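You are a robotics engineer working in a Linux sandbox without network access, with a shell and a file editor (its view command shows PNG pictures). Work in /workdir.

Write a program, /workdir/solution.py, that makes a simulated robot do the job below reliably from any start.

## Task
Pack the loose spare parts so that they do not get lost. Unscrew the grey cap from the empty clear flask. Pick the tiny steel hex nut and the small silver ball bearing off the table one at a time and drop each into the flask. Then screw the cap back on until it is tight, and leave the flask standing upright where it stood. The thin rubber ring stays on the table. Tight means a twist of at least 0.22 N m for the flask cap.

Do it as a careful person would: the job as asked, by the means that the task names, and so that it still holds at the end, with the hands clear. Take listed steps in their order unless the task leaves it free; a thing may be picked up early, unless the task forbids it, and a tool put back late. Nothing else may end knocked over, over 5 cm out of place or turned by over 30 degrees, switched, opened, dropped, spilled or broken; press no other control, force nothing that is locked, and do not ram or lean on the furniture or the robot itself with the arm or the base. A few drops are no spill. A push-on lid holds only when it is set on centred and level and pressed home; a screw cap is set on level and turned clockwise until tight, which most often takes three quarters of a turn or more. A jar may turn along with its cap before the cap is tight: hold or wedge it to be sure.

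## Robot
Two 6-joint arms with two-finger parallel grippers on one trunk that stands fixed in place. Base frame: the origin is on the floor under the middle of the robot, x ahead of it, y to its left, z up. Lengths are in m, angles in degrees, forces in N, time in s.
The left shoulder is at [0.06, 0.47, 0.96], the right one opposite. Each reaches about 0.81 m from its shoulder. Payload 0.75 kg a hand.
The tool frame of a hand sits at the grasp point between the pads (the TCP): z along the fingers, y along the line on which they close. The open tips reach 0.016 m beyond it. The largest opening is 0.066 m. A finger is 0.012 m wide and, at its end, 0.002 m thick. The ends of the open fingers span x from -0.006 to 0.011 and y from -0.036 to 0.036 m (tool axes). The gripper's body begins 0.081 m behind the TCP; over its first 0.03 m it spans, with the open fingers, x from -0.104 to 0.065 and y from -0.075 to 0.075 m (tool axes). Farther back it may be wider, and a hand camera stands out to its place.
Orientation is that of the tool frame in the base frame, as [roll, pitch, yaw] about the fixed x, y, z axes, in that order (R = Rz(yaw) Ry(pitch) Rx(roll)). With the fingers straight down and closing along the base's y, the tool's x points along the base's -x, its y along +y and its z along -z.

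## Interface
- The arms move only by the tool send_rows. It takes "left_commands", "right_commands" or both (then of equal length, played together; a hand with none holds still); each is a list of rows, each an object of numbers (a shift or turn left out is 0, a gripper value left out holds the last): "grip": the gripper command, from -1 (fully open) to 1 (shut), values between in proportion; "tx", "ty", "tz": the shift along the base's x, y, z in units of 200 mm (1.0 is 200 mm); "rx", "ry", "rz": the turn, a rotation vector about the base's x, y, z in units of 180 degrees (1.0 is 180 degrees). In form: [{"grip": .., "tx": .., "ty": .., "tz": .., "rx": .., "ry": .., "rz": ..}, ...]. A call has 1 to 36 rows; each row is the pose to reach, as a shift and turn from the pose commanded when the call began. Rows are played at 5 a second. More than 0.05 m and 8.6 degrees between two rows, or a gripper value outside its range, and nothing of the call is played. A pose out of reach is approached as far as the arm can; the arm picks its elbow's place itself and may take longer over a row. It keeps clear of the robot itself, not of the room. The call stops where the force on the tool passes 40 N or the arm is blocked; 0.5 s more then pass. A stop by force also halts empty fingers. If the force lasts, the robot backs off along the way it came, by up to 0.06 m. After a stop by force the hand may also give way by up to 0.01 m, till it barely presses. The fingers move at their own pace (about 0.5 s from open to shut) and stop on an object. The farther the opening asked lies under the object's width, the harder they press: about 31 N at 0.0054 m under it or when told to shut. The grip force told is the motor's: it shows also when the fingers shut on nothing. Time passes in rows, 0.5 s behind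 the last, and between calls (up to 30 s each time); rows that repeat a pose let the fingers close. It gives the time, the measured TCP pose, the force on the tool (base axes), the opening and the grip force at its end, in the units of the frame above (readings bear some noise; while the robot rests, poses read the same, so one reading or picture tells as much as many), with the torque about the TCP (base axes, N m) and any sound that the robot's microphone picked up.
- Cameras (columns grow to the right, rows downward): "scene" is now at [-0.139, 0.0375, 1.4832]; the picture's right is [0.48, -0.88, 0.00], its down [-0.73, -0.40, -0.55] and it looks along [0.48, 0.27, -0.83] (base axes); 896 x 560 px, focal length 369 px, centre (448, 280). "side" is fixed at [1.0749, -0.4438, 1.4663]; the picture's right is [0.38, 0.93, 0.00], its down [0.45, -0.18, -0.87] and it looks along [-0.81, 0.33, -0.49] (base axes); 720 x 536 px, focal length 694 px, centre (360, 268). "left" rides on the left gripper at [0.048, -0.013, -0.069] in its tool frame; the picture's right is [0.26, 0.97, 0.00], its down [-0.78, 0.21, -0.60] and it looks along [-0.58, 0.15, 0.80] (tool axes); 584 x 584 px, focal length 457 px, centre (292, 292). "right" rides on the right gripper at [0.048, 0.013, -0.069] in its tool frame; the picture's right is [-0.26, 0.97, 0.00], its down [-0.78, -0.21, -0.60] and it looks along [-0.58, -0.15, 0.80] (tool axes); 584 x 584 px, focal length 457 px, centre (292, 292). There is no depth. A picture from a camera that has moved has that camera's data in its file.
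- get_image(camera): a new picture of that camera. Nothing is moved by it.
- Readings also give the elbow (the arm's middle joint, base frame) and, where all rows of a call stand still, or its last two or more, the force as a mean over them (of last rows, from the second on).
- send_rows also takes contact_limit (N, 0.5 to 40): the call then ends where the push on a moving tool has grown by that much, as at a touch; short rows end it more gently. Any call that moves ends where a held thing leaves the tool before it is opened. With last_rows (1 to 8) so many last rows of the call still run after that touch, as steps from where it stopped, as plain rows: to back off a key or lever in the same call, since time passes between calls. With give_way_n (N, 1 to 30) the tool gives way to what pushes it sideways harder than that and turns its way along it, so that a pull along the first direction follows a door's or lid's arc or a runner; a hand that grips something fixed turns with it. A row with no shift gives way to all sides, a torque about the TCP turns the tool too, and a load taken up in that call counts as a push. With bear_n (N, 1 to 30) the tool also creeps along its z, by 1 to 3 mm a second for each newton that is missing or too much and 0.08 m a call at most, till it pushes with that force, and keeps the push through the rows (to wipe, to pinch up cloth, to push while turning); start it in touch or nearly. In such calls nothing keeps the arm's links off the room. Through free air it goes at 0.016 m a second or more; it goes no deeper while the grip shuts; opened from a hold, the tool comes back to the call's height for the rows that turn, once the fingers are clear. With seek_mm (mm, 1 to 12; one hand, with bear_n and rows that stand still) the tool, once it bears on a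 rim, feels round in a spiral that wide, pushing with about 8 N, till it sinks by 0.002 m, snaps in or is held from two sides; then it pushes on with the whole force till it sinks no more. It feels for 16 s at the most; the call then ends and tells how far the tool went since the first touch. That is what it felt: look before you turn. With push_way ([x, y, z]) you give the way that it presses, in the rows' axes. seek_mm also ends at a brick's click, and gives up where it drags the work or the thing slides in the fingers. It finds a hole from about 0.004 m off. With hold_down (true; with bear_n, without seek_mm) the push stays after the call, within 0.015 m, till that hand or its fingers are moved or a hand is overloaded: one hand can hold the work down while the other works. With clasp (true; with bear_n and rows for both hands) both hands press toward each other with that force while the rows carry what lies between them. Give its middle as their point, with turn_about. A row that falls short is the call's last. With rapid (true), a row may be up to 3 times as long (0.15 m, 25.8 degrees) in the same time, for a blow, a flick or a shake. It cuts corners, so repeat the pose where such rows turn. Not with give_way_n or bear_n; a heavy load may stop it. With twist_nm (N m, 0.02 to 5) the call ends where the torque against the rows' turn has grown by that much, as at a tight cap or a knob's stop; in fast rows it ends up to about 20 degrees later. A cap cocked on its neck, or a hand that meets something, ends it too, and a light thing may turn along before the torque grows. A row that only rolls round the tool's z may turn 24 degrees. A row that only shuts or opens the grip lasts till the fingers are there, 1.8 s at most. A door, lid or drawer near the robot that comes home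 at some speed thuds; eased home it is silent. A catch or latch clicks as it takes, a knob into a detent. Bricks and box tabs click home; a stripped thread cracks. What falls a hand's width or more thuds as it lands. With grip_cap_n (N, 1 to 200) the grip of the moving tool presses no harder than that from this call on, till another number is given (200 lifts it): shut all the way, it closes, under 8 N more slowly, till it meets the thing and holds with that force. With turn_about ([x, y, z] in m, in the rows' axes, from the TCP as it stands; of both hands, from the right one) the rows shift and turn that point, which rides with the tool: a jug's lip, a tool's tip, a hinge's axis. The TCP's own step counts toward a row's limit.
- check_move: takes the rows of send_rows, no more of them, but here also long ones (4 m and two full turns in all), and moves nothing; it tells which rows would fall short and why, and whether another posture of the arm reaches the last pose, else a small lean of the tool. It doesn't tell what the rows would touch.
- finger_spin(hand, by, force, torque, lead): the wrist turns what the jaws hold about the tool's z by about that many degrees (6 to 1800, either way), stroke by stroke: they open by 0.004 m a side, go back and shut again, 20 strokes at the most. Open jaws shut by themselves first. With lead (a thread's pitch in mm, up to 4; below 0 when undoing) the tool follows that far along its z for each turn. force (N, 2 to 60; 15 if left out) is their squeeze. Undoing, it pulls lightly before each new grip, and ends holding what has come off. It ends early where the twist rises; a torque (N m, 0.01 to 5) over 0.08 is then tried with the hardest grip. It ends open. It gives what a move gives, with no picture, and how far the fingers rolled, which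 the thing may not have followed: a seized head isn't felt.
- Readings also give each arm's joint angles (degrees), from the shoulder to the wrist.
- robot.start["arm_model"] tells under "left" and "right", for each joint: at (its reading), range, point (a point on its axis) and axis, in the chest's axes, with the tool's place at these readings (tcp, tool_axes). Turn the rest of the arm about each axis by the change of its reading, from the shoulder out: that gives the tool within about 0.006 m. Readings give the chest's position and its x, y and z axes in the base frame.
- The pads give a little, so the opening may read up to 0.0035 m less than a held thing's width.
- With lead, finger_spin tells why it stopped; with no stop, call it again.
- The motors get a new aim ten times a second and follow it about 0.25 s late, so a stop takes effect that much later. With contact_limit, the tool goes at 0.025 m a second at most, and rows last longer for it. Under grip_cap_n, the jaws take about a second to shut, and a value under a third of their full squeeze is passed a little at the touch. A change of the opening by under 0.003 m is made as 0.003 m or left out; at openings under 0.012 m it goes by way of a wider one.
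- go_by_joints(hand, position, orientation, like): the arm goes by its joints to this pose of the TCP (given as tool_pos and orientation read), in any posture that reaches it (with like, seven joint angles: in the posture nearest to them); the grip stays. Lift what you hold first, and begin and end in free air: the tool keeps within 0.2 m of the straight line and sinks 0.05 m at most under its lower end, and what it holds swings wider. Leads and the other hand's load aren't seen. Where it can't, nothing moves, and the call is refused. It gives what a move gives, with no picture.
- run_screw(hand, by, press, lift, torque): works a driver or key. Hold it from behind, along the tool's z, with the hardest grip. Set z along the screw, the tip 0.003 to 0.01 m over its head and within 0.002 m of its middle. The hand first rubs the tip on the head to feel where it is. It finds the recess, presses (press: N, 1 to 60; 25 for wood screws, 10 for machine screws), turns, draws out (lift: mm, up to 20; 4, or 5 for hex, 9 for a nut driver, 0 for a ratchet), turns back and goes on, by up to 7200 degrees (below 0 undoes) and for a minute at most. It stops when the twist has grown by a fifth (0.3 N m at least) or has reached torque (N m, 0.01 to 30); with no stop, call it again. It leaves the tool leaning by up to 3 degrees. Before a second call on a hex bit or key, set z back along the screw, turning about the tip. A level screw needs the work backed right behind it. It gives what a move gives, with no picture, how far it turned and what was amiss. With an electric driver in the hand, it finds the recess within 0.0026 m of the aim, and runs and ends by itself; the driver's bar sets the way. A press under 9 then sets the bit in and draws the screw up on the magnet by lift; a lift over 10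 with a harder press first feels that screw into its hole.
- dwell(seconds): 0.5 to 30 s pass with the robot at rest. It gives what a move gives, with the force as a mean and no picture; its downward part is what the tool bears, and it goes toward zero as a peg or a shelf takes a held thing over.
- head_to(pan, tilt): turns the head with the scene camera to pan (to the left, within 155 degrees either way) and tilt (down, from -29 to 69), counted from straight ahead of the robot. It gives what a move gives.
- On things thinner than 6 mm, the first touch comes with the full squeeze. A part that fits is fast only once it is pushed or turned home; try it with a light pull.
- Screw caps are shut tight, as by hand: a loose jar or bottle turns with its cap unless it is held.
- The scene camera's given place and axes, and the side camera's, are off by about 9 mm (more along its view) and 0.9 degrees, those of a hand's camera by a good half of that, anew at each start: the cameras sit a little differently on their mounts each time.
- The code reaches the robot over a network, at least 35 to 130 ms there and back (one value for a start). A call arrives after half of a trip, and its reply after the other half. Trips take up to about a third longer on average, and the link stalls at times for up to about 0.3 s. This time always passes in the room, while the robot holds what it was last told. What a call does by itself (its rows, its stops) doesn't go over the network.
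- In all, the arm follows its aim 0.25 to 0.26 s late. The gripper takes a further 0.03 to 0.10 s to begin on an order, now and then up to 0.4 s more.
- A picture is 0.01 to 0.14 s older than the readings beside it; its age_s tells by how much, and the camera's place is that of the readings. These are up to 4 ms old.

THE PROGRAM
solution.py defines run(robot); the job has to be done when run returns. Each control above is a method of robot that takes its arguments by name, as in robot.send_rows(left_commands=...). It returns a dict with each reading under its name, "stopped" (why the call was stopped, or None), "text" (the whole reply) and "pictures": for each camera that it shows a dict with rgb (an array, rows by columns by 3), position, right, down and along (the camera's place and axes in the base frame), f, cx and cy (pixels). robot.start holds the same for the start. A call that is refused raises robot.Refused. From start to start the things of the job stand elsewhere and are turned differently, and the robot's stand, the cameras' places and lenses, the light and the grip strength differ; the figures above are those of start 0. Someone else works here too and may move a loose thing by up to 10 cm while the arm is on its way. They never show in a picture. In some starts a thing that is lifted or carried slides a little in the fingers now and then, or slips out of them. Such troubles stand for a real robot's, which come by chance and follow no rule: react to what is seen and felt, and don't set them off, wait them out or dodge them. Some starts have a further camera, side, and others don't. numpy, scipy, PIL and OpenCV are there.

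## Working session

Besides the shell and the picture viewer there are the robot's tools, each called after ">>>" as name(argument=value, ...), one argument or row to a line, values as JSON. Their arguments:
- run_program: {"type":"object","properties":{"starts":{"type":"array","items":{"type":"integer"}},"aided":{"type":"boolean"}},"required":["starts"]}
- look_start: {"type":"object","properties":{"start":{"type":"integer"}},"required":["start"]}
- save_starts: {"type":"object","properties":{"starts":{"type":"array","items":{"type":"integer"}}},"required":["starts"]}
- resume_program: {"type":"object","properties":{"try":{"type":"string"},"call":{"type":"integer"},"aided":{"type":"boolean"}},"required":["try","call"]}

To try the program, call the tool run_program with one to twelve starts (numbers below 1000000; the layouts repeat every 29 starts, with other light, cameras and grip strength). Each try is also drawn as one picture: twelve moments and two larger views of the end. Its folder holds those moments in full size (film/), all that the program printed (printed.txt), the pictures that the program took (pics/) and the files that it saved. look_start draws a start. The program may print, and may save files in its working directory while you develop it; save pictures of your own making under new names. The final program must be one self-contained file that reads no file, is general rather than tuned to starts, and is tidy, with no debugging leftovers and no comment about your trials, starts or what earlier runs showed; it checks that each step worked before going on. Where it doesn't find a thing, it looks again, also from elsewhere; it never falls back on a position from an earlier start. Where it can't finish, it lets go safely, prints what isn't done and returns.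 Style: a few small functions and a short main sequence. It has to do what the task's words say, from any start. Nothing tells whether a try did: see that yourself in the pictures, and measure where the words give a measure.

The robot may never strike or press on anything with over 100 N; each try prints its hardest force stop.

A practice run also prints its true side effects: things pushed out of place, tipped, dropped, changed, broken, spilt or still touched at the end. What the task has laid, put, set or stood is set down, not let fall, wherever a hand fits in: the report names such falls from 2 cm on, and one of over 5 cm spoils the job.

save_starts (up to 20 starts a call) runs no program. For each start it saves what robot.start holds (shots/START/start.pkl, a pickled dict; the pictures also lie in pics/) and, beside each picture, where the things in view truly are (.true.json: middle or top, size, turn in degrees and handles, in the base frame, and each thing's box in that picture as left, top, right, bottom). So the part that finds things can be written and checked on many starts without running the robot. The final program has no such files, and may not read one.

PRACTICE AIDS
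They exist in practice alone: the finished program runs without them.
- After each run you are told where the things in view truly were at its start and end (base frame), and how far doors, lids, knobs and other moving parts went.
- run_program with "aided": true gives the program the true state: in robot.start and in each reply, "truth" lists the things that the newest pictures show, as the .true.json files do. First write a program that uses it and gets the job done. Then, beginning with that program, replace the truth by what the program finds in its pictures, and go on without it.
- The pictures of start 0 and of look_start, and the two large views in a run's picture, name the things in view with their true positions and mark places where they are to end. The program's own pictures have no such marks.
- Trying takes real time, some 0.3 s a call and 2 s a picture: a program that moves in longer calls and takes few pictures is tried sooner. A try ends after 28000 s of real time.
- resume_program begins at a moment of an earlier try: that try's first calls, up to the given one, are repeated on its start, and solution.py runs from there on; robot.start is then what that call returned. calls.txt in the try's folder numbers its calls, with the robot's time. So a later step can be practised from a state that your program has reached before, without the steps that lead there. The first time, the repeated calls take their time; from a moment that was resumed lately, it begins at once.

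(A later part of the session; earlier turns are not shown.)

View /workdir/v/sc0.png

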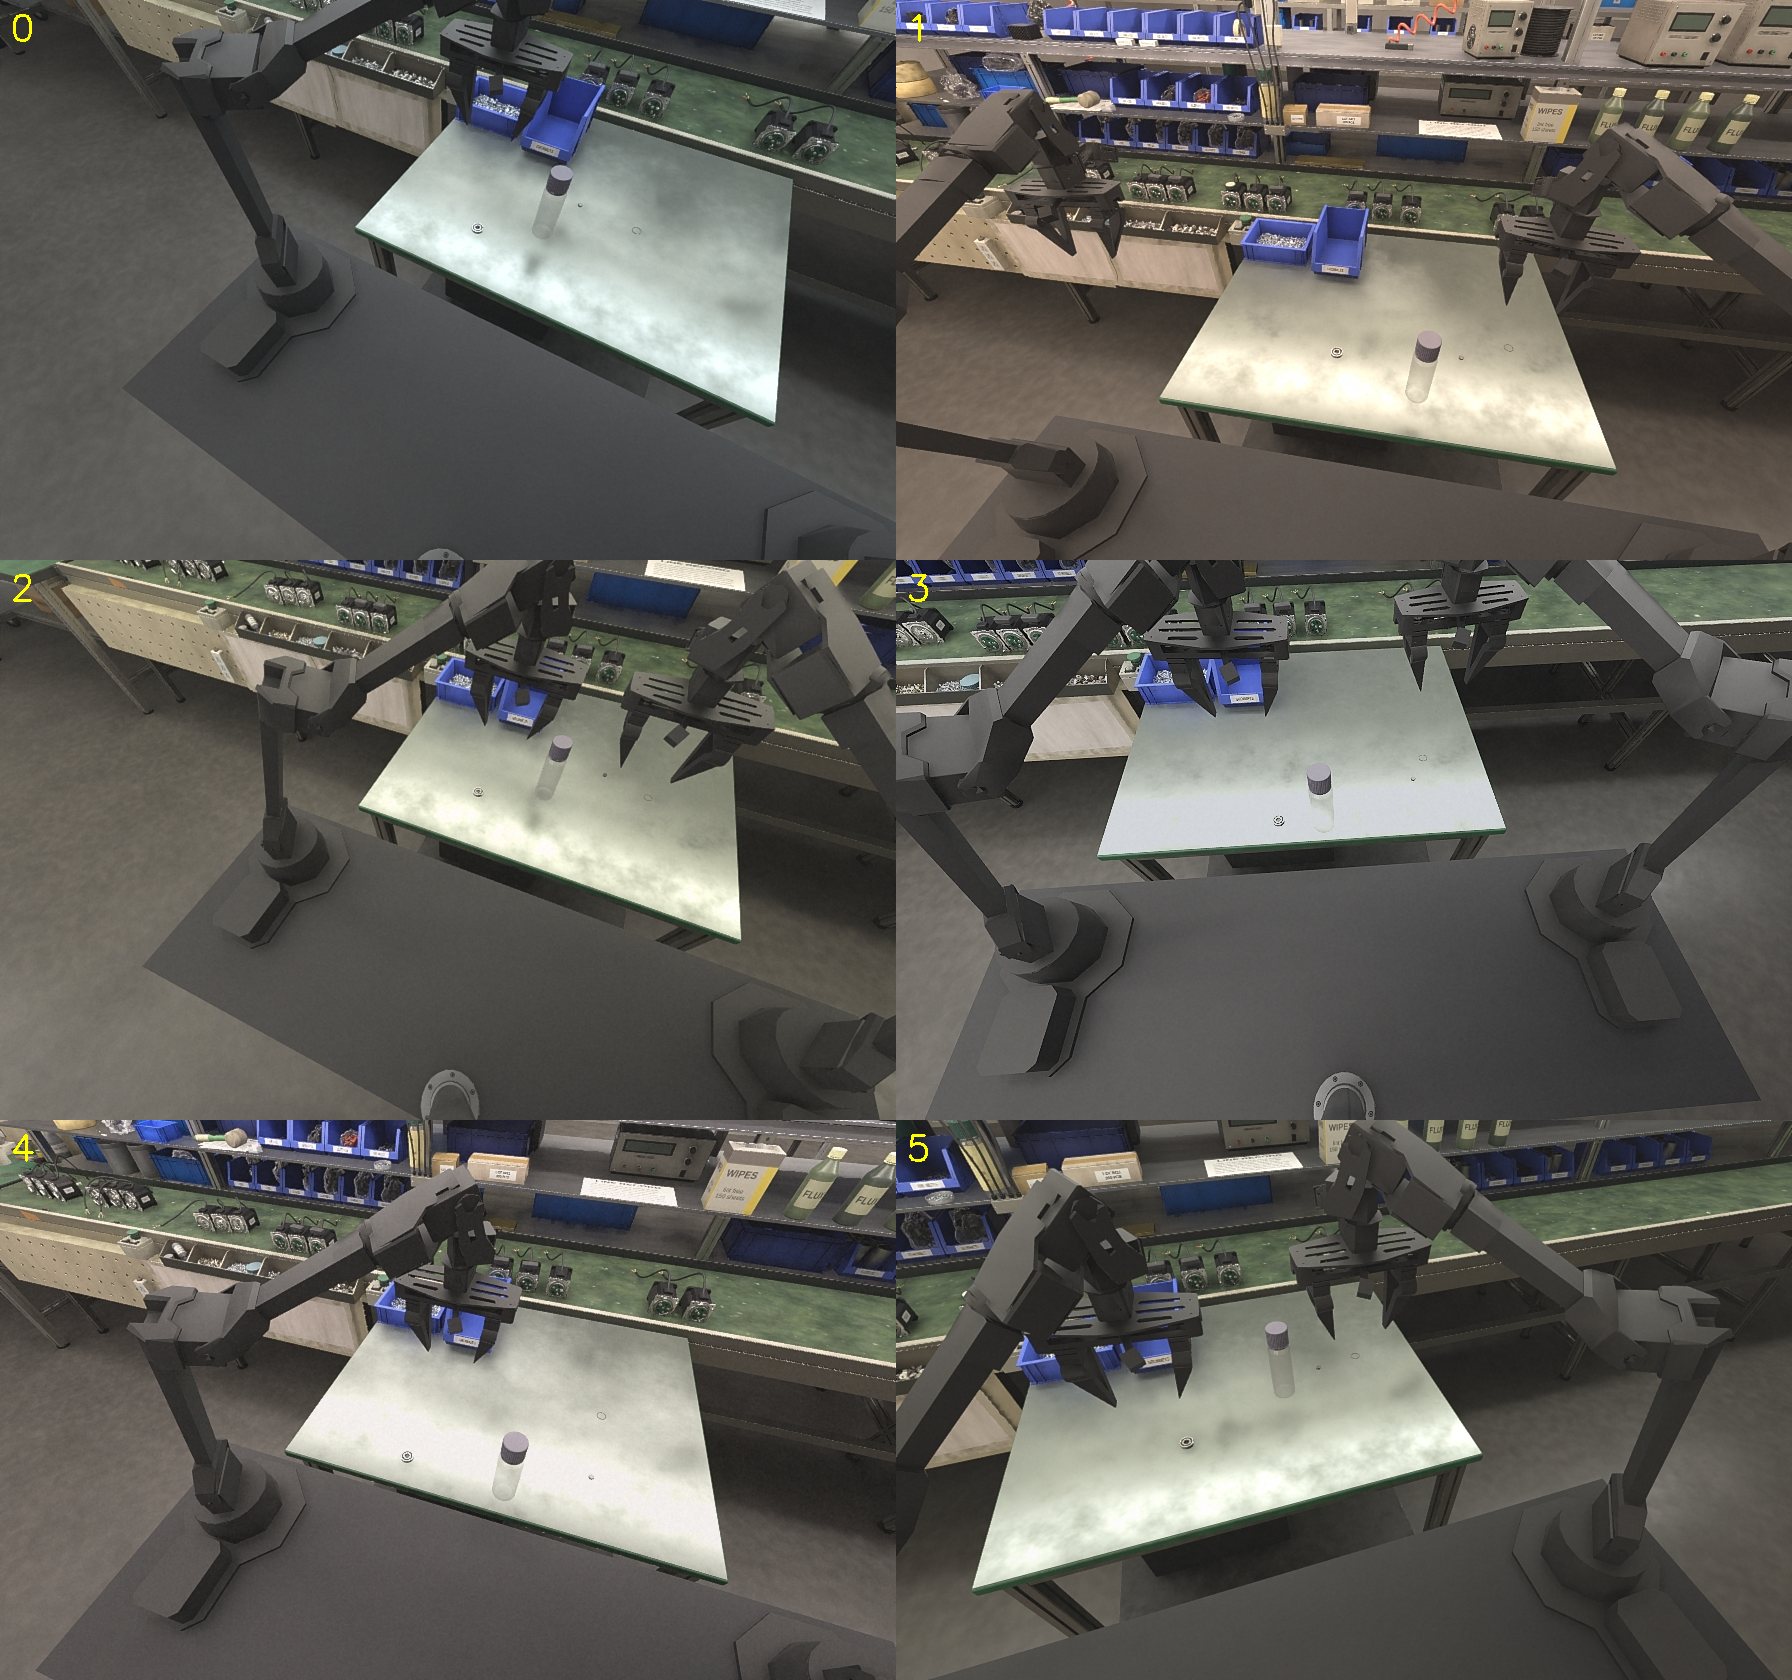

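View /workdir/v/sc1.png

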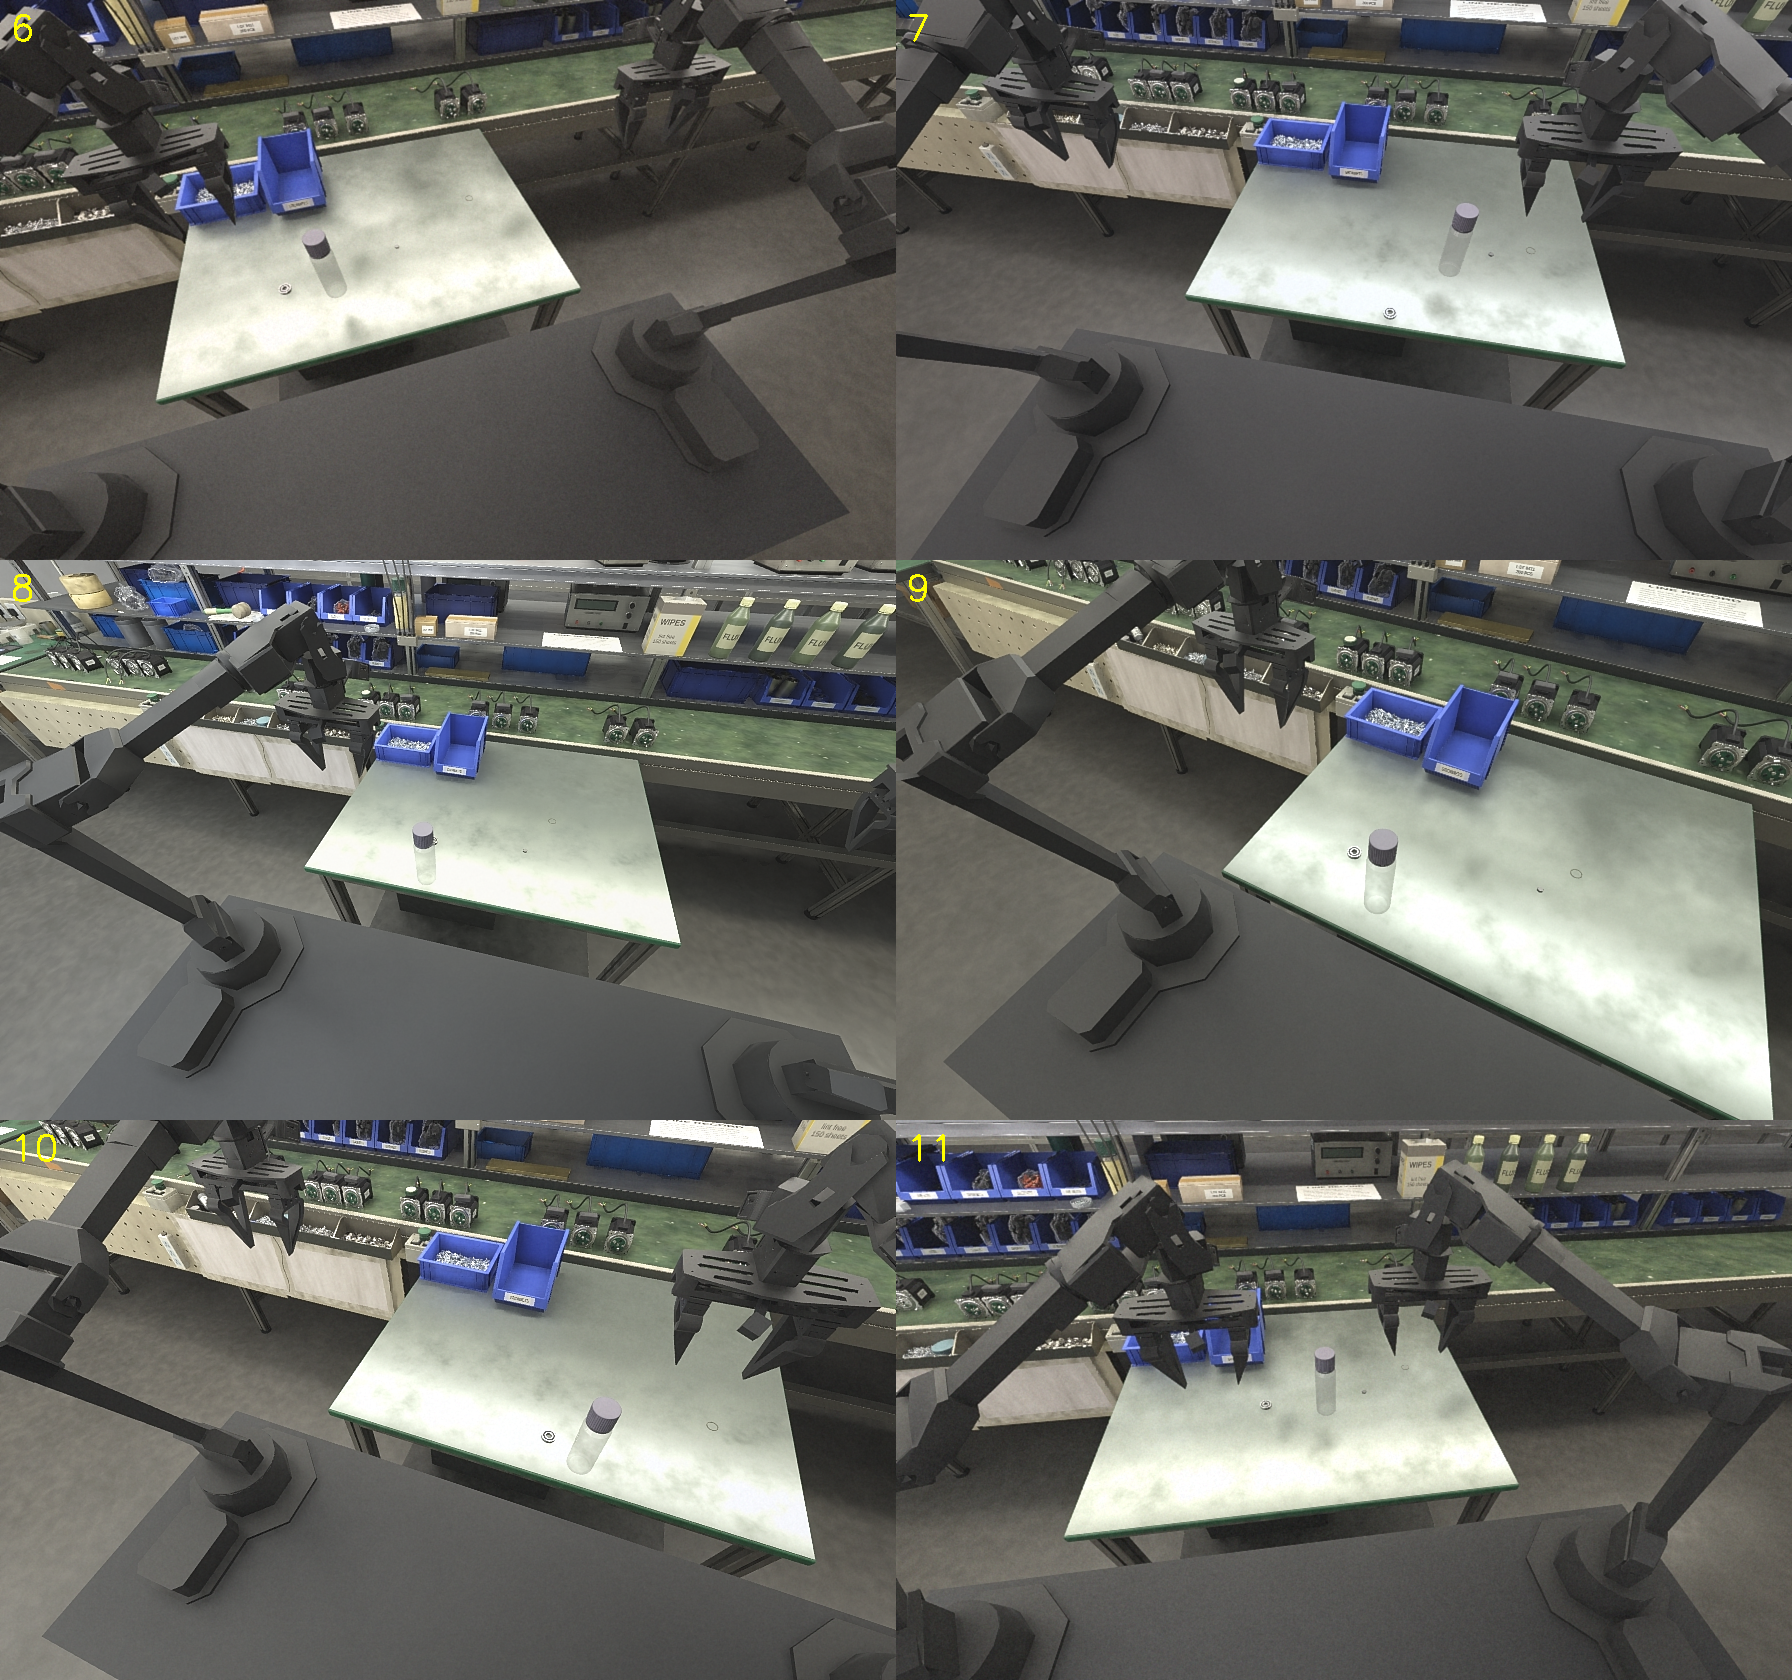

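```bash
cd /workdir; cat > an1.py <<'E'
import pickle,json,numpy as np
def proj(p,X):
    d=np.array(X)-p['position']; z=d@p['along']
    return np.array([p['cx']+p['f']*(d@p['right'])/z,p['cy']+p['f']*(d@p['down'])/z])
SL=np.array([.06,.47]);SR=np.array([.06,-.47])
for i in range(40):
    s=pickle.load(open(f'shots/{i}/start.pkl','rb'))
    out=f'{i:2d} '
    t=json.load(open(f'shots/{i}/pics/000_scene.true.json'))['things']
    d={x['name']:np.array(x['centre']) for x in t}
    if i<29:
      for k in ['water flask','small ball bearing','steel nut']:
        out+=f"{k[-5:]} L{np.linalg.norm(d[k][:2]-SL):.2f} R{np.linalg.norm(d[k][:2]-SR):.2f} "
      out+=f" f-b {np.linalg.norm((d['water flask']-d['small ball bearing'])[:2]):.3f} f-n {np.linalg.norm((d['water flask']-d['steel nut'])[:2]):.3f}"
    for c in ['left','right']:
        for x in json.load(open(f'shots/{i}/pics/000_{c}.true.json'))['things']:
            if 'box' in x and x['name'] in('small ball bearing','steel nut','o-ring'):
                b=x['box']; o=np.array([b[0]+b[2],b[1]+b[3]])/2
                out+=f" | {c[0]} {o.round()} {(o-proj(s['pictures'][c],x['centre'])).round()}"
    print(out)
E
python3 an1.py
```

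```text
 0 flask L0.54 R0.71 aring L0.41 R0.79 l nut L0.67 R0.75  f-b 0.151 f-n 0.136 | l [298. 140.] [ -9. -28.]
 1 flask L0.63 R0.49 aring L0.53 R0.69 l nut L0.77 R0.50  f-b 0.202 f-n 0.152 | r [326. 232.] [-20.  18.] | r [240. 297.] [-15.  20.]
 2 flask L0.62 R0.65 aring L0.46 R0.74 l nut L0.81 R0.66  f-b 0.173 f-n 0.190 | l [301. 194.] [-18. -21.] | r [344. 340.] [-14.   2.]
 3 flask L0.52 R0.54 aring L0.44 R0.64 l nut L0.77 R0.44  f-b 0.103 f-n 0.250 | l [278.  59.] [  0. -36.] | r [294. 157.] [  3. -11.] | r [270. 222.] [ -3. -13.]
 4 flask L0.50 R0.53 aring L0.32 R0.74 l nut L0.69 R0.43  f-b 0.219 f-n 0.191 | l [386.  56.] [ -8. -33.]
 5 flask L0.79 R0.65 aring L0.58 R0.74 l nut L0.90 R0.66  f-b 0.238 f-n 0.109 | l [257. 250.] [ -5. -20.] | r [342. 310.] [ -8. -23.]
 6 flask L0.52 R0.67 aring L0.48 R0.78 l nut L0.70 R0.60  f-b 0.119 f-n 0.184 | l [286. 234.] [16. 29.]
 7 flask L0.72 R0.56 aring L0.54 R0.55 l nut L0.84 R0.56  f-b 0.187 f-n 0.114 | r [524.  16.] [-17.  -2.] | r [318. 266.] [-13. -12.]
 8 flask L0.41 R0.72 aring L0.49 R0.79 l nut L0.68 R0.61  f-b 0.121 f-n 0.273 | l [148. 206.] [-6.  9.]
 9 flask L0.35 R0.72 aring L0.35 R0.83 l nut L0.65 R0.58  f-b 0.122 f-n 0.304 | l [184. 154.] [14. 23.]
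10 flask L0.59 R0.48 aring L0.55 R0.55 l nut L0.65 R0.51  f-b 0.077 f-n 0.094 | r [459. 100.] [-8.  2.] | r [362. 178.] [-12.   2.]
11 flask L0.71 R0.62 aring L0.63 R0.74 l nut L0.82 R0.59  f-b 0.151 f-n 0.113 | l [216. 314.] [ 5. 19.] | r [360. 293.] [-4.  8.]
12 flask L0.54 R0.57 aring L0.47 R0.66 l nut L0.71 R0.62  f-b 0.094 f-n 0.191 | l [260. 151.] [5. 5.] | r [548.  70.] [ 0. -2.] | r [374. 278.] [5. 5.] | r [300. 294.] [5. 7.]
13 flask L0.60 R0.43 aring L0.49 R0.52 l nut L0.72 R0.35  f-b 0.108 f-n 0.121 | r [300.  74.] [-16.  29.] | r [251. 265.] [-16.  23.]
14 flask L0.49 R0.70 aring L0.46 R0.82 l nut L0.68 R0.61  f-b 0.118 f-n 0.199 | l [282. 222.] [10. -4.]
15 flask L0.52 R0.56 aring L0.50 R0.77 l nut L0.78 R0.57  f-b 0.209 f-n 0.271 | l [254. 246.] [-23.   2.] | r [314. 275.] [ 17. -13.]
16 flask L0.55 R0.54 aring L0.46 R0.59 l nut L0.69 R0.51  f-b 0.089 f-n 0.147 | l [228.  32.] [-17. -16.] | r [514.   5.] [-0.  9.] | r [326. 210.] [9. 3.]
17 flask L0.61 R0.56 aring L0.38 R0.73 l nut L0.75 R0.51  f-b 0.247 f-n 0.140 | l [416. 120.] [ 30. -16.] | l [ 28. 184.] [44. 11.] | r [294. 233.] [ 7. -9.]
18 flask L0.45 R0.61 aring L0.38 R0.79 l nut L0.73 R0.64  f-b 0.172 f-n 0.300 | l [345. 170.] [33. 27.]
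19 flask L0.57 R0.66 aring L0.42 R0.72 l nut L0.78 R0.68  f-b 0.152 f-n 0.215 | l [338. 179.] [12. 14.] | l [ 70. 318.] [20. 10.]
20 flask L0.74 R0.58 aring L0.56 R0.64 l nut L0.85 R0.66  f-b 0.182 f-n 0.129 | r [568. 116.] [-34.  -2.] | r [396. 334.] [-4.  7.]
21 flask L0.48 R0.80 aring L0.40 R0.79 l nut L0.74 R0.65  f-b 0.080 f-n 0.299 | l [286. 176.] [2. 7.]
22 flask L0.64 R0.67 aring L0.58 R0.75 l nut L0.90 R0.53  f-b 0.096 f-n 0.305 | l [254. 282.] [-8.  3.] | r [221. 336.] [14. 13.]
23 flask L0.63 R0.66 aring L0.54 R0.73 l nut L0.84 R0.66  f-b 0.119 f-n 0.204 | l [228. 266.] [-23.  14.] | r [320. 348.] [-24.  -4.]
24 flask L0.55 R0.63 aring L0.48 R0.68 l nut L0.80 R0.57  f-b 0.075 f-n 0.253 | l [238. 188.] [-10.   5.] | r [580. 107.] [-7. -5.] | r [312. 290.] [  3. -10.]
25 flask L0.53 R0.77 aring L0.39 R0.74 l nut L0.79 R0.66  f-b 0.157 f-n 0.286 | l [264. 111.] [-23.  16.]
26 flask L0.67 R0.61 aring L0.49 R0.66 l nut L0.81 R0.59  f-b 0.183 f-n 0.144 | l [260. 166.] [-1. 11.] | r [573. 114.] [-22.   7.] | r [332. 320.] [-6.  3.]
27 flask L0.60 R0.50 aring L0.51 R0.55 l nut L0.78 R0.48  f-b 0.095 f-n 0.184 | r [306. 201.] [-6. -1.]
28 flask L0.61 R0.59 aring L0.54 R0.74 l nut L0.73 R0.59  f-b 0.160 f-n 0.124 | l [236. 238.] [ -2. -12.] | r [374. 277.] [26.  6.]
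29  | l [285. 145.] [-16. -24.]
30  | l [264. 216.] [-24.   9.] | r [298. 284.] [-5. 25.]
31  | l [296. 180.] [-17. -36.] | r [348. 346.] [-14.   8.]
32  | l [274.  70.] [ -3. -25.] | r [287. 150.] [ -2. -19.] | r [264. 215.] [ -8. -20.]
33 
34  | l [246. 256.] [  2. -14.] | r [352. 322.] [-17. -28.]
35  | l [312. 280.] [ 9. 27.]
36  | r [537.  30.] [-18.   8.] | r [328. 280.] [-13.  -0.]
37  | l [227. 226.] [-4. -3.]
38  | l [174. 114.] [12. 18.]
39  | r [424. 123.] [-4.  5.] | r [232. 246.] [-4. -1.]
```

```bash
cd /workdir; cat > solution.py <<'E'
import numpy as np, time, os, pickle, sys
from scipy.spatial.transform import Rotation as Rot
def run(robot):
    print(os.getcwd(), sys.path, [a for a in dir(robot) if not a.startswith('_')])
    print(robot.start.keys())
    def rows(d,rv=(0,0,0),n=None,grip=None):
        d=np.array(d,float);rv=np.array(rv,float)
        n=n or int(max(1,np.ceil(np.linalg.norm(d)/.03),np.ceil(np.linalg.norm(rv)/7)))
        out=[]
        for k in range(1,n+1):
            r=dict(zip(['tx','ty','tz','rx','ry','rz'],map(float,np.r_[d/.2,rv/180]*k/n)))
            if grip is not None: r['grip']=grip
            out.append(r)
        return out
    t=time.time()
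    r=robot.send_rows(left_commands=rows([.08,0.04,-.1]))
    print(time.time()-t, r.keys(), r['pictures'].keys()); print(r['text'])
    for d in [[0,0,0],[0,0,-.1],[0,0,0],[.002,0,0],[.002,0,0],[.002,0,0],[.002,0,0],[-.002,0,0],[-.002,0,0],[-.002,0,0],[-.002,0,0],[-.002,0,0],[0,.002,0],[0,.002,0],[0,.002,0],[0,.002,0],[0,-.002,0],[0,-.002,0],[0,-.002,0],[0,-.002,0],[0,-.002,0],[0,0,.002],[0,0,.002],[0,0,.002],[0,0,.002],[0,0,.002],[0,0,-.002],[0,0,-.002],[0,0,-.002],[0,0,-.002],[0,0,-.002]]:
        t=time.time()
        r=robot.send_rows(left_commands=rows(d))
        print(d,round(time.time()-t,2),r['time'],r['left_tool_pos'],r['left_orientation'],r['left_wrist_force'],r['left_joint angles'])
    t=time.time()
    r=robot.get_image(camera='left'); print(time.time()-t,r.keys(),r['text'])
    r=robot.send_rows(left_commands=rows([0,0,-.08]))
    r=robot.get_image(camera='left')
    print(robot.check_move(left_commands=rows([.3,0,0],n=3)))
    r=robot.head_to(pan=0,tilt=45); print(r['text'],r['pictures'].keys())
    r=robot.dwell(seconds=1); print(r['text'],r.get('truth'))
E
```

```text
(no output)
```

>>> run_program(
  starts=[0],
  aided=true,
)

```text
start 0: the program ran to its end; ended at 30 s after 38 calls; force stops 0; side effects: none; picture: runs/003_start0/film.png
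truly, at the start (base frame, m): water flask middle [0.466, 0.112, 0.887], turned -174.0 degrees; small ball bearing middle [0.399, 0.247, 0.804], turned -53.0 degrees; steel nut middle [0.592, 0.061, 0.802], turned 111.0 degrees; flask cap middle [0.466, 0.112, 0.959], turned -174.0 degrees
truly, at the end (base frame, m): water flask middle [0.466, 0.112, 0.887], turned -174.0 degrees; small ball bearing middle [0.399, 0.247, 0.804], turned -53.0 degrees; steel nut middle [0.592, 0.061, 0.802], turned 111.0 degrees; flask cap middle [0.466, 0.112, 0.959], turned -174.0 degrees; o-ring middle [0.58, -0.081, 0.801], turned -90.0 degrees
4, 0.044, 0.036], 'yaw': -174.0, 'tilt': 0, 'foot_top_z': [0.941, 0.977]}, {'name': 'o-ring', 'centre': [0.58, -0.081, 0.801], 'size': [0.022, 0.022, 0.002], 'yaw': -90.0, 'tilt': 0, 'foot_top_z': [0.8, 0.802]}], 'pictures': {}}
time: 28.8
left_tool_pos: [0.3683, 0.2404, 0.8865]
left_orientation: [-179.8, 0.1, -180.0]
left_wrist_force: [1.3, 0.0, 6.3]
left_wrist_torque: [0.21, 0.38, 0.05]
left_grip_width: 0.066
left_grasp_force: 0.0
left_joint angles: [36.6, 13.0, 0.0, 107.6, 0.1, 59.2, 36.5]
left_elbow: [0.1609, 0.395, 1.2391]
right_tool_pos: [0.3008, -0.4697, 1.1583]
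right_orientation: [-179.7, -0.3, -179.8]
right_wrist_force: [0.0, -1.6, 0.1]
right_wrist_torque: [0.03, 0.03, 0.02]
right_grip_width: 0.066
right_grasp_force: 0.0
right_joint angles: [0.3, -19.2, 0.0, 90.7, -0.3, 108.8, 0.0]
right_elbow: [0.017, -0.47, 1.2628]
chest position: [0.0, -0.0, 0.96]
chest axes: [[1.0, 0.0, 0.0], [0.0, 1.0, 0.0], [0.0, 0.0, 1.0]]
head pan, tilt: [0.1, 45.1] dict_keys([])
time: 30.4
left_tool_pos: [0.368, 0.2405, 0.8861]
left_orientation: [-179.8, 0.1, 179.9]
left_wrist_force: [0.8, 0.0, 6.4]
left_mean force: [1.42, -0.12, 6.19]
left_wrist_torque: [0.19, 0.38, 0.03]
left_grip_width: 0.066
left_grasp_force: 0.1
left_joint angles: [36.6, 13.0, 0.0, 107.7, 0.1, 59.2, 36.5]
left_elbow: [0.1609, 0.395, 1.2391]
right_tool_pos: [0.3008, -0.4697, 1.1583]
right_orientation: [-179.7, -0.3, -179.8]
right_wrist_force: [1.2, -0.3, -0.4]
right_mean force: [-0.22, -0.11, 0.16]
right_wrist_torque: [0.03, 0.02, 0.04]
right_grip_width: 0.066
right_grasp_force: 0.0
right_joint angles: [0.3, -19.2, 0.0, 90.7, -0.3, 108.8, 0.0]
right_elbow: [0.017, -0.47, 1.2628]
chest position: [0.0, -0.0, 0.96]
chest axes: [[1.0, 0.0, 0.0], [0.0, 1.0, 0.0], [0.0, 0.0, 1.0]]
head pan, tilt: [0.1, 45.1] [{'name': 'water flask', 'centre': [0.466, 0.112, 0.887], 'size': [0.048, 0.048, 0.174], 'yaw': -174.0, 'tilt': 0, 'foot_top_z': [0.8, 0.974]}, {'name': 'small ball bearing', 'centre': [0.399, 0.247, 0.804], 'size': [0.028, 0.028, 0.008], 'yaw': -53.0, 'tilt': 0, 'foot_top_z': [0.8, 0.808]}, {'name': 'steel nut', 'centre': [0.592, 0.061, 0.802], 'size': [0.012, 0.01, 0.005], 'yaw': 111.0, 'tilt': 0, 'foot_top_z': [0.8, 0.805]}, {'name': 'flask cap', 'centre': [0.466, 0.112, 0.959], 'size': [0.044, 0.044, 0.036], 'yaw': -174.0, 'tilt': 0, 'foot_top_z': [0.941, 0.977]}, {'name': 'o-ring',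 'centre': [0.58, -0.081, 0.801], 'size': [0.022, 0.022, 0.002], 'yaw': -90.0, 'tilt': 0, 'foot_top_z': [0.8, 0.802]}]
```

```bash
cd /workdir; ls runs/003_start0 runs/003_start0/*/ | head -60; cut -c1-400 runs/003_start0/printed.txt | head -80 | grep -v right_; head -5 runs/003_start0/calls.txt; grep -n "check\|short\|reach" runs/003_start0/printed.txt | cut -c1-900
```

```text
runs/003_start0:
calls.txt
film
film.png
pics
printed.txt
solution.py

runs/003_start0/film/:
00_0s.png
01_5s.png
02_5s.png
03_11s.png
04_11s.png
05_16s.png
06_16s.png
07_21s.png
08_21s.png
09_27s.png
10_27s.png
11_30s.png

runs/003_start0/pics/:
000_left.json
000_left.png
000_right.json
000_right.png
000_scene.json
000_scene.png
000_side.json
000_side.png
037_left.json
037_left.png
040_left.json
040_left.png
time: 1.6
left_tool_pos: [0.3687, 0.2446, 1.0679]
left_orientation: [-179.7, 0.0, 179.9]
left_wrist_force: [-0.2, -0.9, 6.0]
left_wrist_torque: [0.26, 0.29, 0.01]
left_grip_width: 0.066
left_grasp_force: 0.0
left_joint angles: [36.0, 4.4, 0.0, 83.1, 0.3, 92.4, 35.9]
left_elbow: [0.127, 0.4222, 1.2551]
left joints allow a turn about the tool's z of: [210.0, -140.0]
chest position: [0.0, -0.0, 0.96]
chest axes: [[1.0, 0.0, 0.0], [0.0, 1.0, 0.0], [0.0, 0.0, 1.0]]
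head pan, tilt: [28.9, 56.5]
[0, 0, 0] 1.32 2.4 [0.369, 0.2445, 1.0668] [-179.7, -0.1, -180.0] [-1.7, -1.0, 6.5] [36.0, 4.4, 0.0, 83.3, 0.3, 92.3, 35.9]
[0, 0, -0.1] 2.7 3.7 [0.3693, 0.244, 0.9687] [-179.7, -0.1, 179.9] [-0.7, -2.2, 6.2] [36.0, 6.8, 0.0, 99.2, 0.3, 74.0, 35.8]
[0, 0, 0] 1.36 4.5 [0.3693, 0.244, 0.9675] [-179.7, -0.1, 179.9] [0.6, -0.4, 5.9] [36.0, 6.8, 0.0, 99.3, 0.3, 73.8, 35.8]
[0.002, 0, 0] 1.39 5.3 [0.3697, 0.2442, 0.9654] [-179.9, -0.3, 179.9] [-4.6, 3.8, 2.7] [36.0, 7.1, 0.0, 99.4, 0.3, 73.7, 35.8]
[0.002, 0, 0] 1.8 6.0 [0.3703, 0.2448, 0.9638] [180.0, -0.5, 179.9] [-10.6, 6.3, -1.2] [35.8, 7.4, 0.0, 99.3, 0.3, 73.7, 35.7]
[0.002, 0, 0] 1.31 6.8 [0.3723, 0.2446, 0.9636] [180.0, -0.4, 179.9] [-12.1, 7.5, -2.8] [35.7, 7.7, 0.0, 99.0, 0.3, 73.7, 35.5]
[0.002, 0, 0] 1.34 7.6 [0.3746, 0.2442, 0.9637] [-179.9, -0.4, 179.9] [-12.1, 8.0, -2.9] [35.5, 8.0, 0.0, 98.6, 0.3, 73.7, 35.3]
[-0.002, 0, 0] 1.32 8.3 [0.3747, 0.2441, 0.9637] [-179.9, -0.4, 179.9] [-6.1, 4.5, 0.7] [35.5, 8.0, 0.0, 98.6, 0.3, 73.7, 35.3]
[-0.002, 0, 0] 1.35 9.1 [0.3744, 0.2442, 0.9634] [180.0, -0.4, -180.0] [4.3, -2.5, 5.4] [35.5, 8.0, 0.0, 98.6, 0.3, 73.7, 35.4]
[-0.002, 0, 0] 1.36 9.9 [0.3731, 0.2436, 0.9625] [180.0, -0.5, -180.0] [5.7, -3.6, 3.9] [35.7, 8.0, 0.0, 98.8, 0.3, 73.7, 35.5]
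[-0.002, 0, 0] 1.34 10.6 [0.3705, 0.2441, 0.9603] [179.7, -0.9, -180.0] [7.4, -4.7, 2.8] [35.9, 8.0, 0.0, 99.2, 0.3, 73.7, 35.7]
[-0.002, 0, 0] 1.8 11.4 [0.3692, 0.2438, 0.9594] [179.6, -1.0, 180.0] [8.0, -5.9, 2.8] [36.0, 8.0, 0.0, 99.5, 0.3, 73.6, 35.9]
[0, 0.002, 0] 1.46 12.2 [0.3678, 0.2448, 0.9571] [179.5, -1.2, 180.0] [10.3, -7.8, 1.9] [36.0, 8.0, 0.0, 99.9, 0.3, 73.5, 35.9]
[0, 0.002, 0] 1.46 12.9 [0.3678, 0.2466, 0.9558] [179.4, -1.4, 180.0] [10.7, -8.3, 1.6] [35.8, 8.0, 0.0, 100.2, 0.3, 73.4, 35.6]
[0, 0.002, 0] 1.47 13.7 [0.3673, 0.2485, 0.9544] [179.2, -1.6, 179.9] [12.2, -10.5, 1.1] [35.6, 7.9, 0.0, 100.5, 0.3, 73.4, 35.4]
[0, 0.002, 0] 1.44 14.5 [0.3672, 0.2505, 0.9533] [179.1, -1.7, 179.9] [14.0, -10.4, 0.5] [35.4, 7.9, 0.0, 100.8, 0.3, 73.3, 35.2]
[0, -0.002, 0] 1.33 15.2 [0.3672, 0.2506, 0.9534] [179.1, -1.7, 179.9] [8.3, -7.8, -0.8] [35.4, 7.9, 0.0, 100.8, 0.3, 73.3, 35.2]
[0, -0.002, 0] 1.33 16.0 [0.3668, 0.25, 0.9535] [179.1, -1.7, -180.0] [2.9, -1.1, -4.9] [35.5, 7.8, 0.0, 100.8, 0.3, 73.3, 35.3]
[0, -0.002, 0] 1.7 16.8 [0.3663, 0.2486, 0.954] [179.2, -1.6, -180.0] [-1.7, 2.2, -6.6] [35.7, 7.8, 0.0, 100.7, 0.3, 73.3, 35.5]
[0, -0.002, 0] 1.33 17.6 [0.3663, 0.2467, 0.9551] [179.3, -1.4, 180.0] [-3.2, 2.2, -5.9] [35.9, 7.8, 0.0, 100.5, 0.3, 73.3, 35.8]
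[0, -0.002, 0] 1.27 18.3 [0.3666, 0.2438, 0.957] [179.5, -1.1, -180.0] [-5.2, 4.7, -5.7] [36.2, 7.8, 0.0, 100.2, 0.3, 73.3, 36.1]
[0, 0, 0.002] 1.38 19.1 [0.3669, 0.2437, 0.9581] [179.5, -1.1, -180.0] [-3.4, 4.3, -5.6] [36.2, 7.8, 0.0, 99.9, 0.3, 73.5, 36.1]
[0, 0, 0.002] 1.4 19.9 [0.3668, 0.2438, 0.9591] [179.5, -1.2, -180.0] [-2.9, 4.4, -7.7] [36.2, 7.8, 0.0, 99.7, 0.3, 73.9, 36.1]
[0, 0, 0.002] 1.44 20.6 [0.3668, 0.2432, 0.9612] [179.4, -1.3, 180.0] [-3.2, 4.4, -6.3] [36.3, 7.8, 0.0, 99.3, 0.3, 74.3, 36.1]
[0, 0, 0.002] 1.43 21.4 [0.3666, 0.2433, 0.962] [179.4, -1.4, 180.0] [-2.0, 3.6, -7.0] [36.3, 7.8, 0.0, 99.2, 0.3, 74.6, 36.1]
[0, 0, 0.002] 1.77 22.2 [0.3665, 0.2434, 0.9631] [179.3, -1.5, 180.0] [-1.8, 2.8, -8.3] [36.3, 7.8, 0.0, 99.0, 0.3, 74.9, 36.1]
[0, 0, -0.002] 1.32 22.9 [0.3666, 0.2433, 0.9633] [179.3, -1.5, 180.0] [3.2, -1.3, -2.4] [36.3, 7.7, 0.0, 99.0, 0.3, 74.9, 36.1]
[0, 0, -0.002] 1.38 23.7 [0.367, 0.2429, 0.9633] [179.4, -1.3, 179.9] [4.0, -3.2, 0.8] [36.3, 7.7, 0.0, 99.0, 0.3, 74.8, 36.1]
[0, 0, -0.002] 1.35 24.5 [0.3676, 0.2421, 0.9633] [179.6, -1.0, -180.0] [8.1, -5.0, 3.1] [36.4, 7.7, 0.0, 99.0, 0.3, 74.4, 36.3]
[0, 0, -0.002] 1.42 25.2 [0.368, 0.2417, 0.9629] [179.6, -0.7, 180.0] [8.2, -4.9, 3.2] [36.5, 7.7, 0.0, 99.1, 0.1, 74.1, 36.3]
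[0, 0, -0.002] 1.54 26.0 [0.3678, 0.2414, 0.961] [179.7, -0.6, 180.0] [7.5, -4.3, 4.2] [36.5, 7.7, 0.0, 99.4, 0.1, 73.6, 36.4]
0.95782470703125 dict_keys(['stopped', 'text', 'taken', 'truth', 'pictures']) taken
{'stopped': None, 'text': 'left hand would fall short: row 3 (row 3: joint 2 at its end (1 is at the shoulder); short by 0.059 m and 0.0 degrees; no clear posture reaches the last pose from here)', 'left hand would fall short': 'row 3 (row 3: joint 2 at its end (1 is at the shoulder); short by 0.059 m and 0.0 degrees; no clear posture reaches the last pose from here)', 'truth': [{'name': 'water fl
time: 28.8
left_tool_pos: [0.3683, 0.2404, 0.8865]
left_orientation: [-179.8, 0.1, -180.0]
left_wrist_force: [1.3, 0.0, 6.3]
left_wrist_torque: [0.21, 0.38, 0.05]
left_grip_width: 0.066
left_grasp_force: 0.0
left_joint angles: [36.6, 13.0, 0.0, 107.6, 0.1, 59.2, 36.5]
left_elbow: [0.1609, 0.395, 1.2391]
chest position: [0.0, -0.0, 0.96]
chest axes: [[1.0, 0.0, 0.0], [0.0, 1.0, 0.0], [0.0, 0.0, 1.0]]
head pan, tilt: [0.1, 45.1] dict_keys([])
time: 30.4
left_tool_pos: [0.368, 0.2405, 0.8861]
left_orientation: [-179.8, 0.1, 179.9]
1 1.6 s send_rows
2 2.4 s send_rows
3 3.7 s send_rows
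4 4.5 s send_rows
5 5.3 s send_rows
57:{'stopped': None, 'text': 'left hand would fall short: row 3 (row 3: joint 2 at its end (1 is at the shoulder); short by 0.059 m and 0.0 degrees; no clear posture reaches the last pose from here)', 'left hand would fall short': 'row 3 (row 3: joint 2 at its end (1 is at the shoulder); short by 0.059 m and 0.0 degrees; no clear posture reaches the last pose from here)', 'truth': [{'name': 'water flask', 'centre': [0.466, 0.112, 0.887], 'size': [0.048, 0.048, 0.174], 'yaw': -174.0, 'tilt': 0, 'foot_top_z': [0.8, 0.974]}, {'name': 'small ball bearing', 'centre': [0.399, 0.247, 0.804], 'size': [0.028, 0.028, 0.008], 'yaw': -53.0, 'tilt': 0, 'foot_top_z': [0.8, 0.808]}, {'name': 'steel nut', 'centre': [0.592, 0.061, 0.802], 'size': [0.012, 0.01, 0.005], 'yaw': 111.0, 'tilt': 0, 'foot_top_z': [0.8, 0.805]}, {'name': 'flask cap', 'centre': [0.466, 0.112, 0.959], 'size': [0.044, 0.044, 0.036]
```

```bash
cd /workdir; head -1 runs/003_start0/printed.txt | cut -c400-1500; sed -n 2,3p runs/003_start0/printed.txt | cut -c1-900; cat > m.py <<'E'
import sys,cv2,numpy as np
def montage(paths,out,cols=3,scale=1.0,labels=None):
    ims=[cv2.imread(p) if isinstance(p,str) else p for p in paths]
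    ims=[cv2.resize(i,None,fx=scale,fy=scale,interpolation=cv2.INTER_AREA if scale<1 else cv2.INTER_CUBIC) for i in ims]
    h=max(i.shape[0] for i in ims);w=max(i.shape[1] for i in ims)
    rows=(len(ims)+cols-1)//cols
    M=np.zeros((rows*h,cols*w,3),np.uint8)
    for k,i in enumerate(ims):
        r,c=divmod(k,cols); M[r*h:r*h+i.shape[0],c*w:c*w+i.shape[1]]=i
        l=labels[k] if labels else (paths[k].split('/')[-1][:-4] if isinstance(paths[k],str) else str(k))
        cv2.putText(M,l,(c*w+4,r*h+16),0,.5,(0,255,255),1)
    cv2.imwrite(out,M)
if __name__=='__main__':
    montage(sys.argv[4:],sys.argv[1],int(sys.argv[2]),float(sys.argv[3]))
E
python3 m.py v/a.png 2 1 runs/003_start0/pics/037_left.png runs/003_start0/pics/040_left.png
```

```text
dict_keys(['stopped', 'text', 'time', 'left_tool_pos', 'left_orientation', 'left_wrist_force', 'left_wrist_torque', 'left_grip_width', 'left_grasp_force', 'left_joint angles', 'left_elbow', 'right_tool_pos', 'right_orientation', 'right_wrist_force', 'right_wrist_torque', 'right_grip_width', 'right_grasp_force', 'right_joint angles', 'right_elbow', 'chest position', 'chest axes', 'head pan, tilt', 'truth', 'pictures', 'arm_model'])
2.933220148086548 dict_keys(['stopped', 'text', 'time', 'left_tool_pos', 'left_orientation', 'left_wrist_force', 'left_wrist_torque', 'left_grip_width', 'left_grasp_force', 'left_joint angles', 'left_elbow', 'right_tool_pos', 'right_orientation', 'right_wrist_force', 'right_wrist_torque', 'right_grip_width', 'right_grasp_force', 'right_joint angles', 'right_elbow', "left joints allow a turn about the tool's z of", 'chest position', 'chest axes', 'head pan, tilt', 'truth', 'pictures']) dict_keys([])
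```

View /workdir/v/a.png

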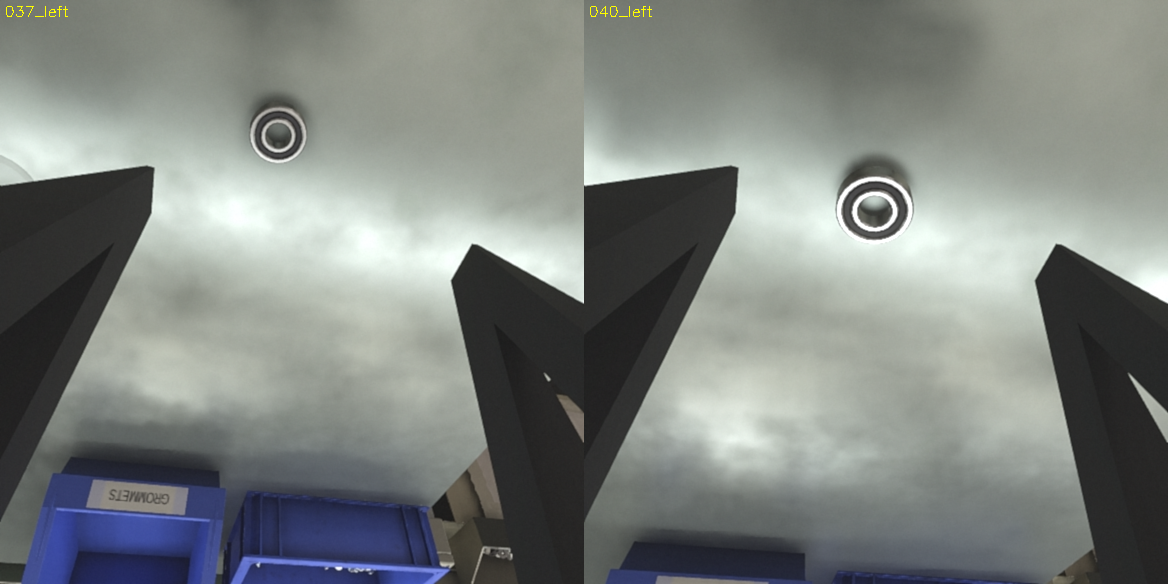

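```bash
mkdir -p /workdir/dev; cd /workdir; cat > dev/kin.py <<'E'
import numpy as np, pickle
from scipy.spatial.transform import Rotation as Rot
USED=[0,1,3,4,5,6]
def rv(v):
    v=np.asarray(v,float); a=np.linalg.norm(v)
    if a<1e-12: return np.eye(3)
    x,y,z=v/a; K=np.array([[0,-z,y],[z,0,-x],[-y,x,0]])
    return np.eye(3)+np.sin(a)*K+(1-np.cos(a))*K@K
def lg(R): return Rot.from_matrix(R).as_rotvec()
def unit(v): v=np.asarray(v,float); return v/np.linalg.norm(v)
class Kin:
    def __init__(s,start,side):
        m=start['arm_model'][side]; c=np.array([0,0,.96])
        s.at=np.radians(m['at'])[USED]; s.axis=np.array([unit(m['axis'][i]) for i in USED])
        s.point=np.array(m['point'])[USED]+c; s.tcp=np.array(m['tcp'])+c
        s.R0=Rot.from_matrix(np.array(m['tool_axes']).T).as_matrix(); s.range=np.radians(m['range'])[USED]
    def fk(s,q,full=False):
        R=np.eye(3);t=np.zeros(3);A=[];P=[]
        for a,p,d in zip(s.axis,s.point,q-s.at):
            A.append(R@a);P.append(R@p+t)
            r=rv(a*d); t=t+R@(p-r@p); R=R@r
        p=R@s.tcp+t; R=R@s.R0
        if not full: return p,R
        A=np.array(A);P=np.array(P)
        return p,R,np.vstack([np.cross(A,p-P).T,A.T]),A,P
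    def ik(s,p,R,q,it=60):
        q=np.array(q,float)
        for _ in range(it):
            p0,R0,J,_,_=s.fk(q,True); e=np.r_[p-p0,lg(R@R0.T)]
            if np.abs(e).max()<1e-6: break
            d=np.linalg.solve(J.T@J+1e-5*np.eye(6),J.T@e); d*=min(1,.3/np.abs(d).max())
            q=np.clip(q+d,s.range[:,0],s.range[:,1])
        return q,np.abs(e).max()<1e-4
def readpose(r,side): return np.array(r[side+'_tool_pos']),Rot.from_euler('xyz',r[side+'_orientation'],degrees=True).as_matrix()
def readq(r,side): return np.radians(r[side+'_joint angles'])[USED]
class Log:
    "records every call"
    def __init__(s,robot): s.r=robot; s.start=robot.start; s.Refused=robot.Refused; s.log=[('start',{},robot.start)]
    def __getattr__(s,n):
        f=getattr(s.r,n)
        def g(**k):
            o=f(**k); s.log.append((n,k,o)); return o
        return g
    def save(s): pickle.dump(s.log,open('log.pkl','wb'))
E
cat > solution.py <<'E'
import sys; sys.path.insert(0,'/workdir/dev')
from kin import *
def run(robot):
    robot=Log(robot)
    try: main(robot)
    finally: robot.save()
def main(robot):
    rng=np.random.default_rng(1)
    K={s:Kin(robot.start,s) for s in('left','right')}
    Q={s:readq(robot.start,s) for s in K}
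    def rows(s,q1):
        k=K[s];q0=Q[s];p0,R0=k.fk(q0)
        for n in range(1,37):
            P=[k.fk(q0+(q1-q0)*i/n) for i in range(n+1)]
            if all(np.linalg.norm(a[0]-b[0])<.045 and np.linalg.norm(lg(b[1]@a[1].T))<np.radians(8) for a,b in zip(P,P[1:])): break
        Q[s]=q1
        return [dict(zip(['tx','ty','tz','rx','ry','rz'],map(float,np.r_[(p-p0)/.2,lg(R@R0.T)/np.pi]))) for p,R in P[1:]]
    def go(s,q):
        r=rows(s,q); o=robot.send_rows(**{s+'_commands':r+[r[-1]]*2})
        if o['stopped']: print(o['stopped'])
    D=np.diag([-1.,1,-1])
    def park(s):
        sg=1 if s=='left' else -1
        go(s,K[s].ik(np.array([.3,.47*sg,1.16]),D,Q[s])[0])
    park('left');park('right')
    robot.head_to(pan=0,tilt=42); robot.get_image(camera='scene')
    C=np.array([[.26,.97,0],[-.78,.21,-.6],[-.58,.15,.8]])
    for s in K:
        sg=1 if s=='left' else -1
        n=0
        while n<22:
            p=rng.uniform([.2,-.0,1.06],[.55,.4,1.25])*[1,sg,1]
            yaw=np.radians(rng.uniform(-80,25))*sg
            R=rv([0,0,yaw])@rv(np.radians([rng.uniform(-25,25),rng.uniform(-25,30),0]))@D
            q,ok=K[s].ik(p,R,Q[s])
            al=R@(C[2]*[1,sg,1]); cp=p+R@np.array([.048,0,-.069]); hit=cp+al*(.8-cp[2])/al[2]
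            if not ok or q[2]<.5 or abs(q[4])<.4 or al[2]>-.4 or not(.42<hit[0]<.8 and abs(hit[1])<.2): continue
            go(s,q); robot.get_image(camera=s); n+=1
        park(s)
    for s in K:
        for j in range(6):
            for d in [3,-1,-1,-1,-1,1]:
                go(s,Q[s]+np.radians(d)*np.eye(6)[j])
        break
E
```

```text
(no output)
```

>>> run_program(
  starts=[0,6],
  aided=true,
)

```text
start 0: the program ran to its end; ended at 154 s after 130 calls; force stops 0; side effects: none; picture: runs/004_start0/film.png
truly, at the start (base frame, m): water flask middle [0.466, 0.112, 0.887], turned -174.0 degrees; small ball bearing middle [0.399, 0.247, 0.804], turned -53.0 degrees; steel nut middle [0.592, 0.061, 0.802], turned 111.0 degrees; flask cap middle [0.466, 0.112, 0.959], turned -174.0 degrees
truly, at the end (base frame, m): water flask middle [0.466, 0.112, 0.887], turned -174.0 degrees; small ball bearing middle [0.399, 0.247, 0.804], turned -53.0 degrees; steel nut middle [0.592, 0.061, 0.802], turned 111.0 degrees; flask cap middle [0.466, 0.112, 0.959], turned -174.0 degrees

start 6: the program ran to its end; ended at 152 s after 130 calls; force stops 0; side effects: none; picture: runs/004_start6/film.png
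truly, at the start (base frame, m): water flask middle [0.421, 0.093, 0.887], turned 176.0 degrees; small ball bearing middle [0.456, 0.207, 0.804], turned 90.0 degrees; steel nut middle [0.511, -0.067, 0.802], turned -60.0 degrees; flask cap middle [0.421, 0.093, 0.959], turned 176.0 degrees
truly, at the end (base frame, m): water flask middle [0.421, 0.093, 0.887], turned 176.0 degrees; small ball bearing middle [0.456, 0.207, 0.804], turned 90.0 degrees; steel nut middle [0.511, -0.067, 0.802], turned -60.0 degrees; flask cap middle [0.421, 0.093, 0.959], turned 176.0 degrees
```

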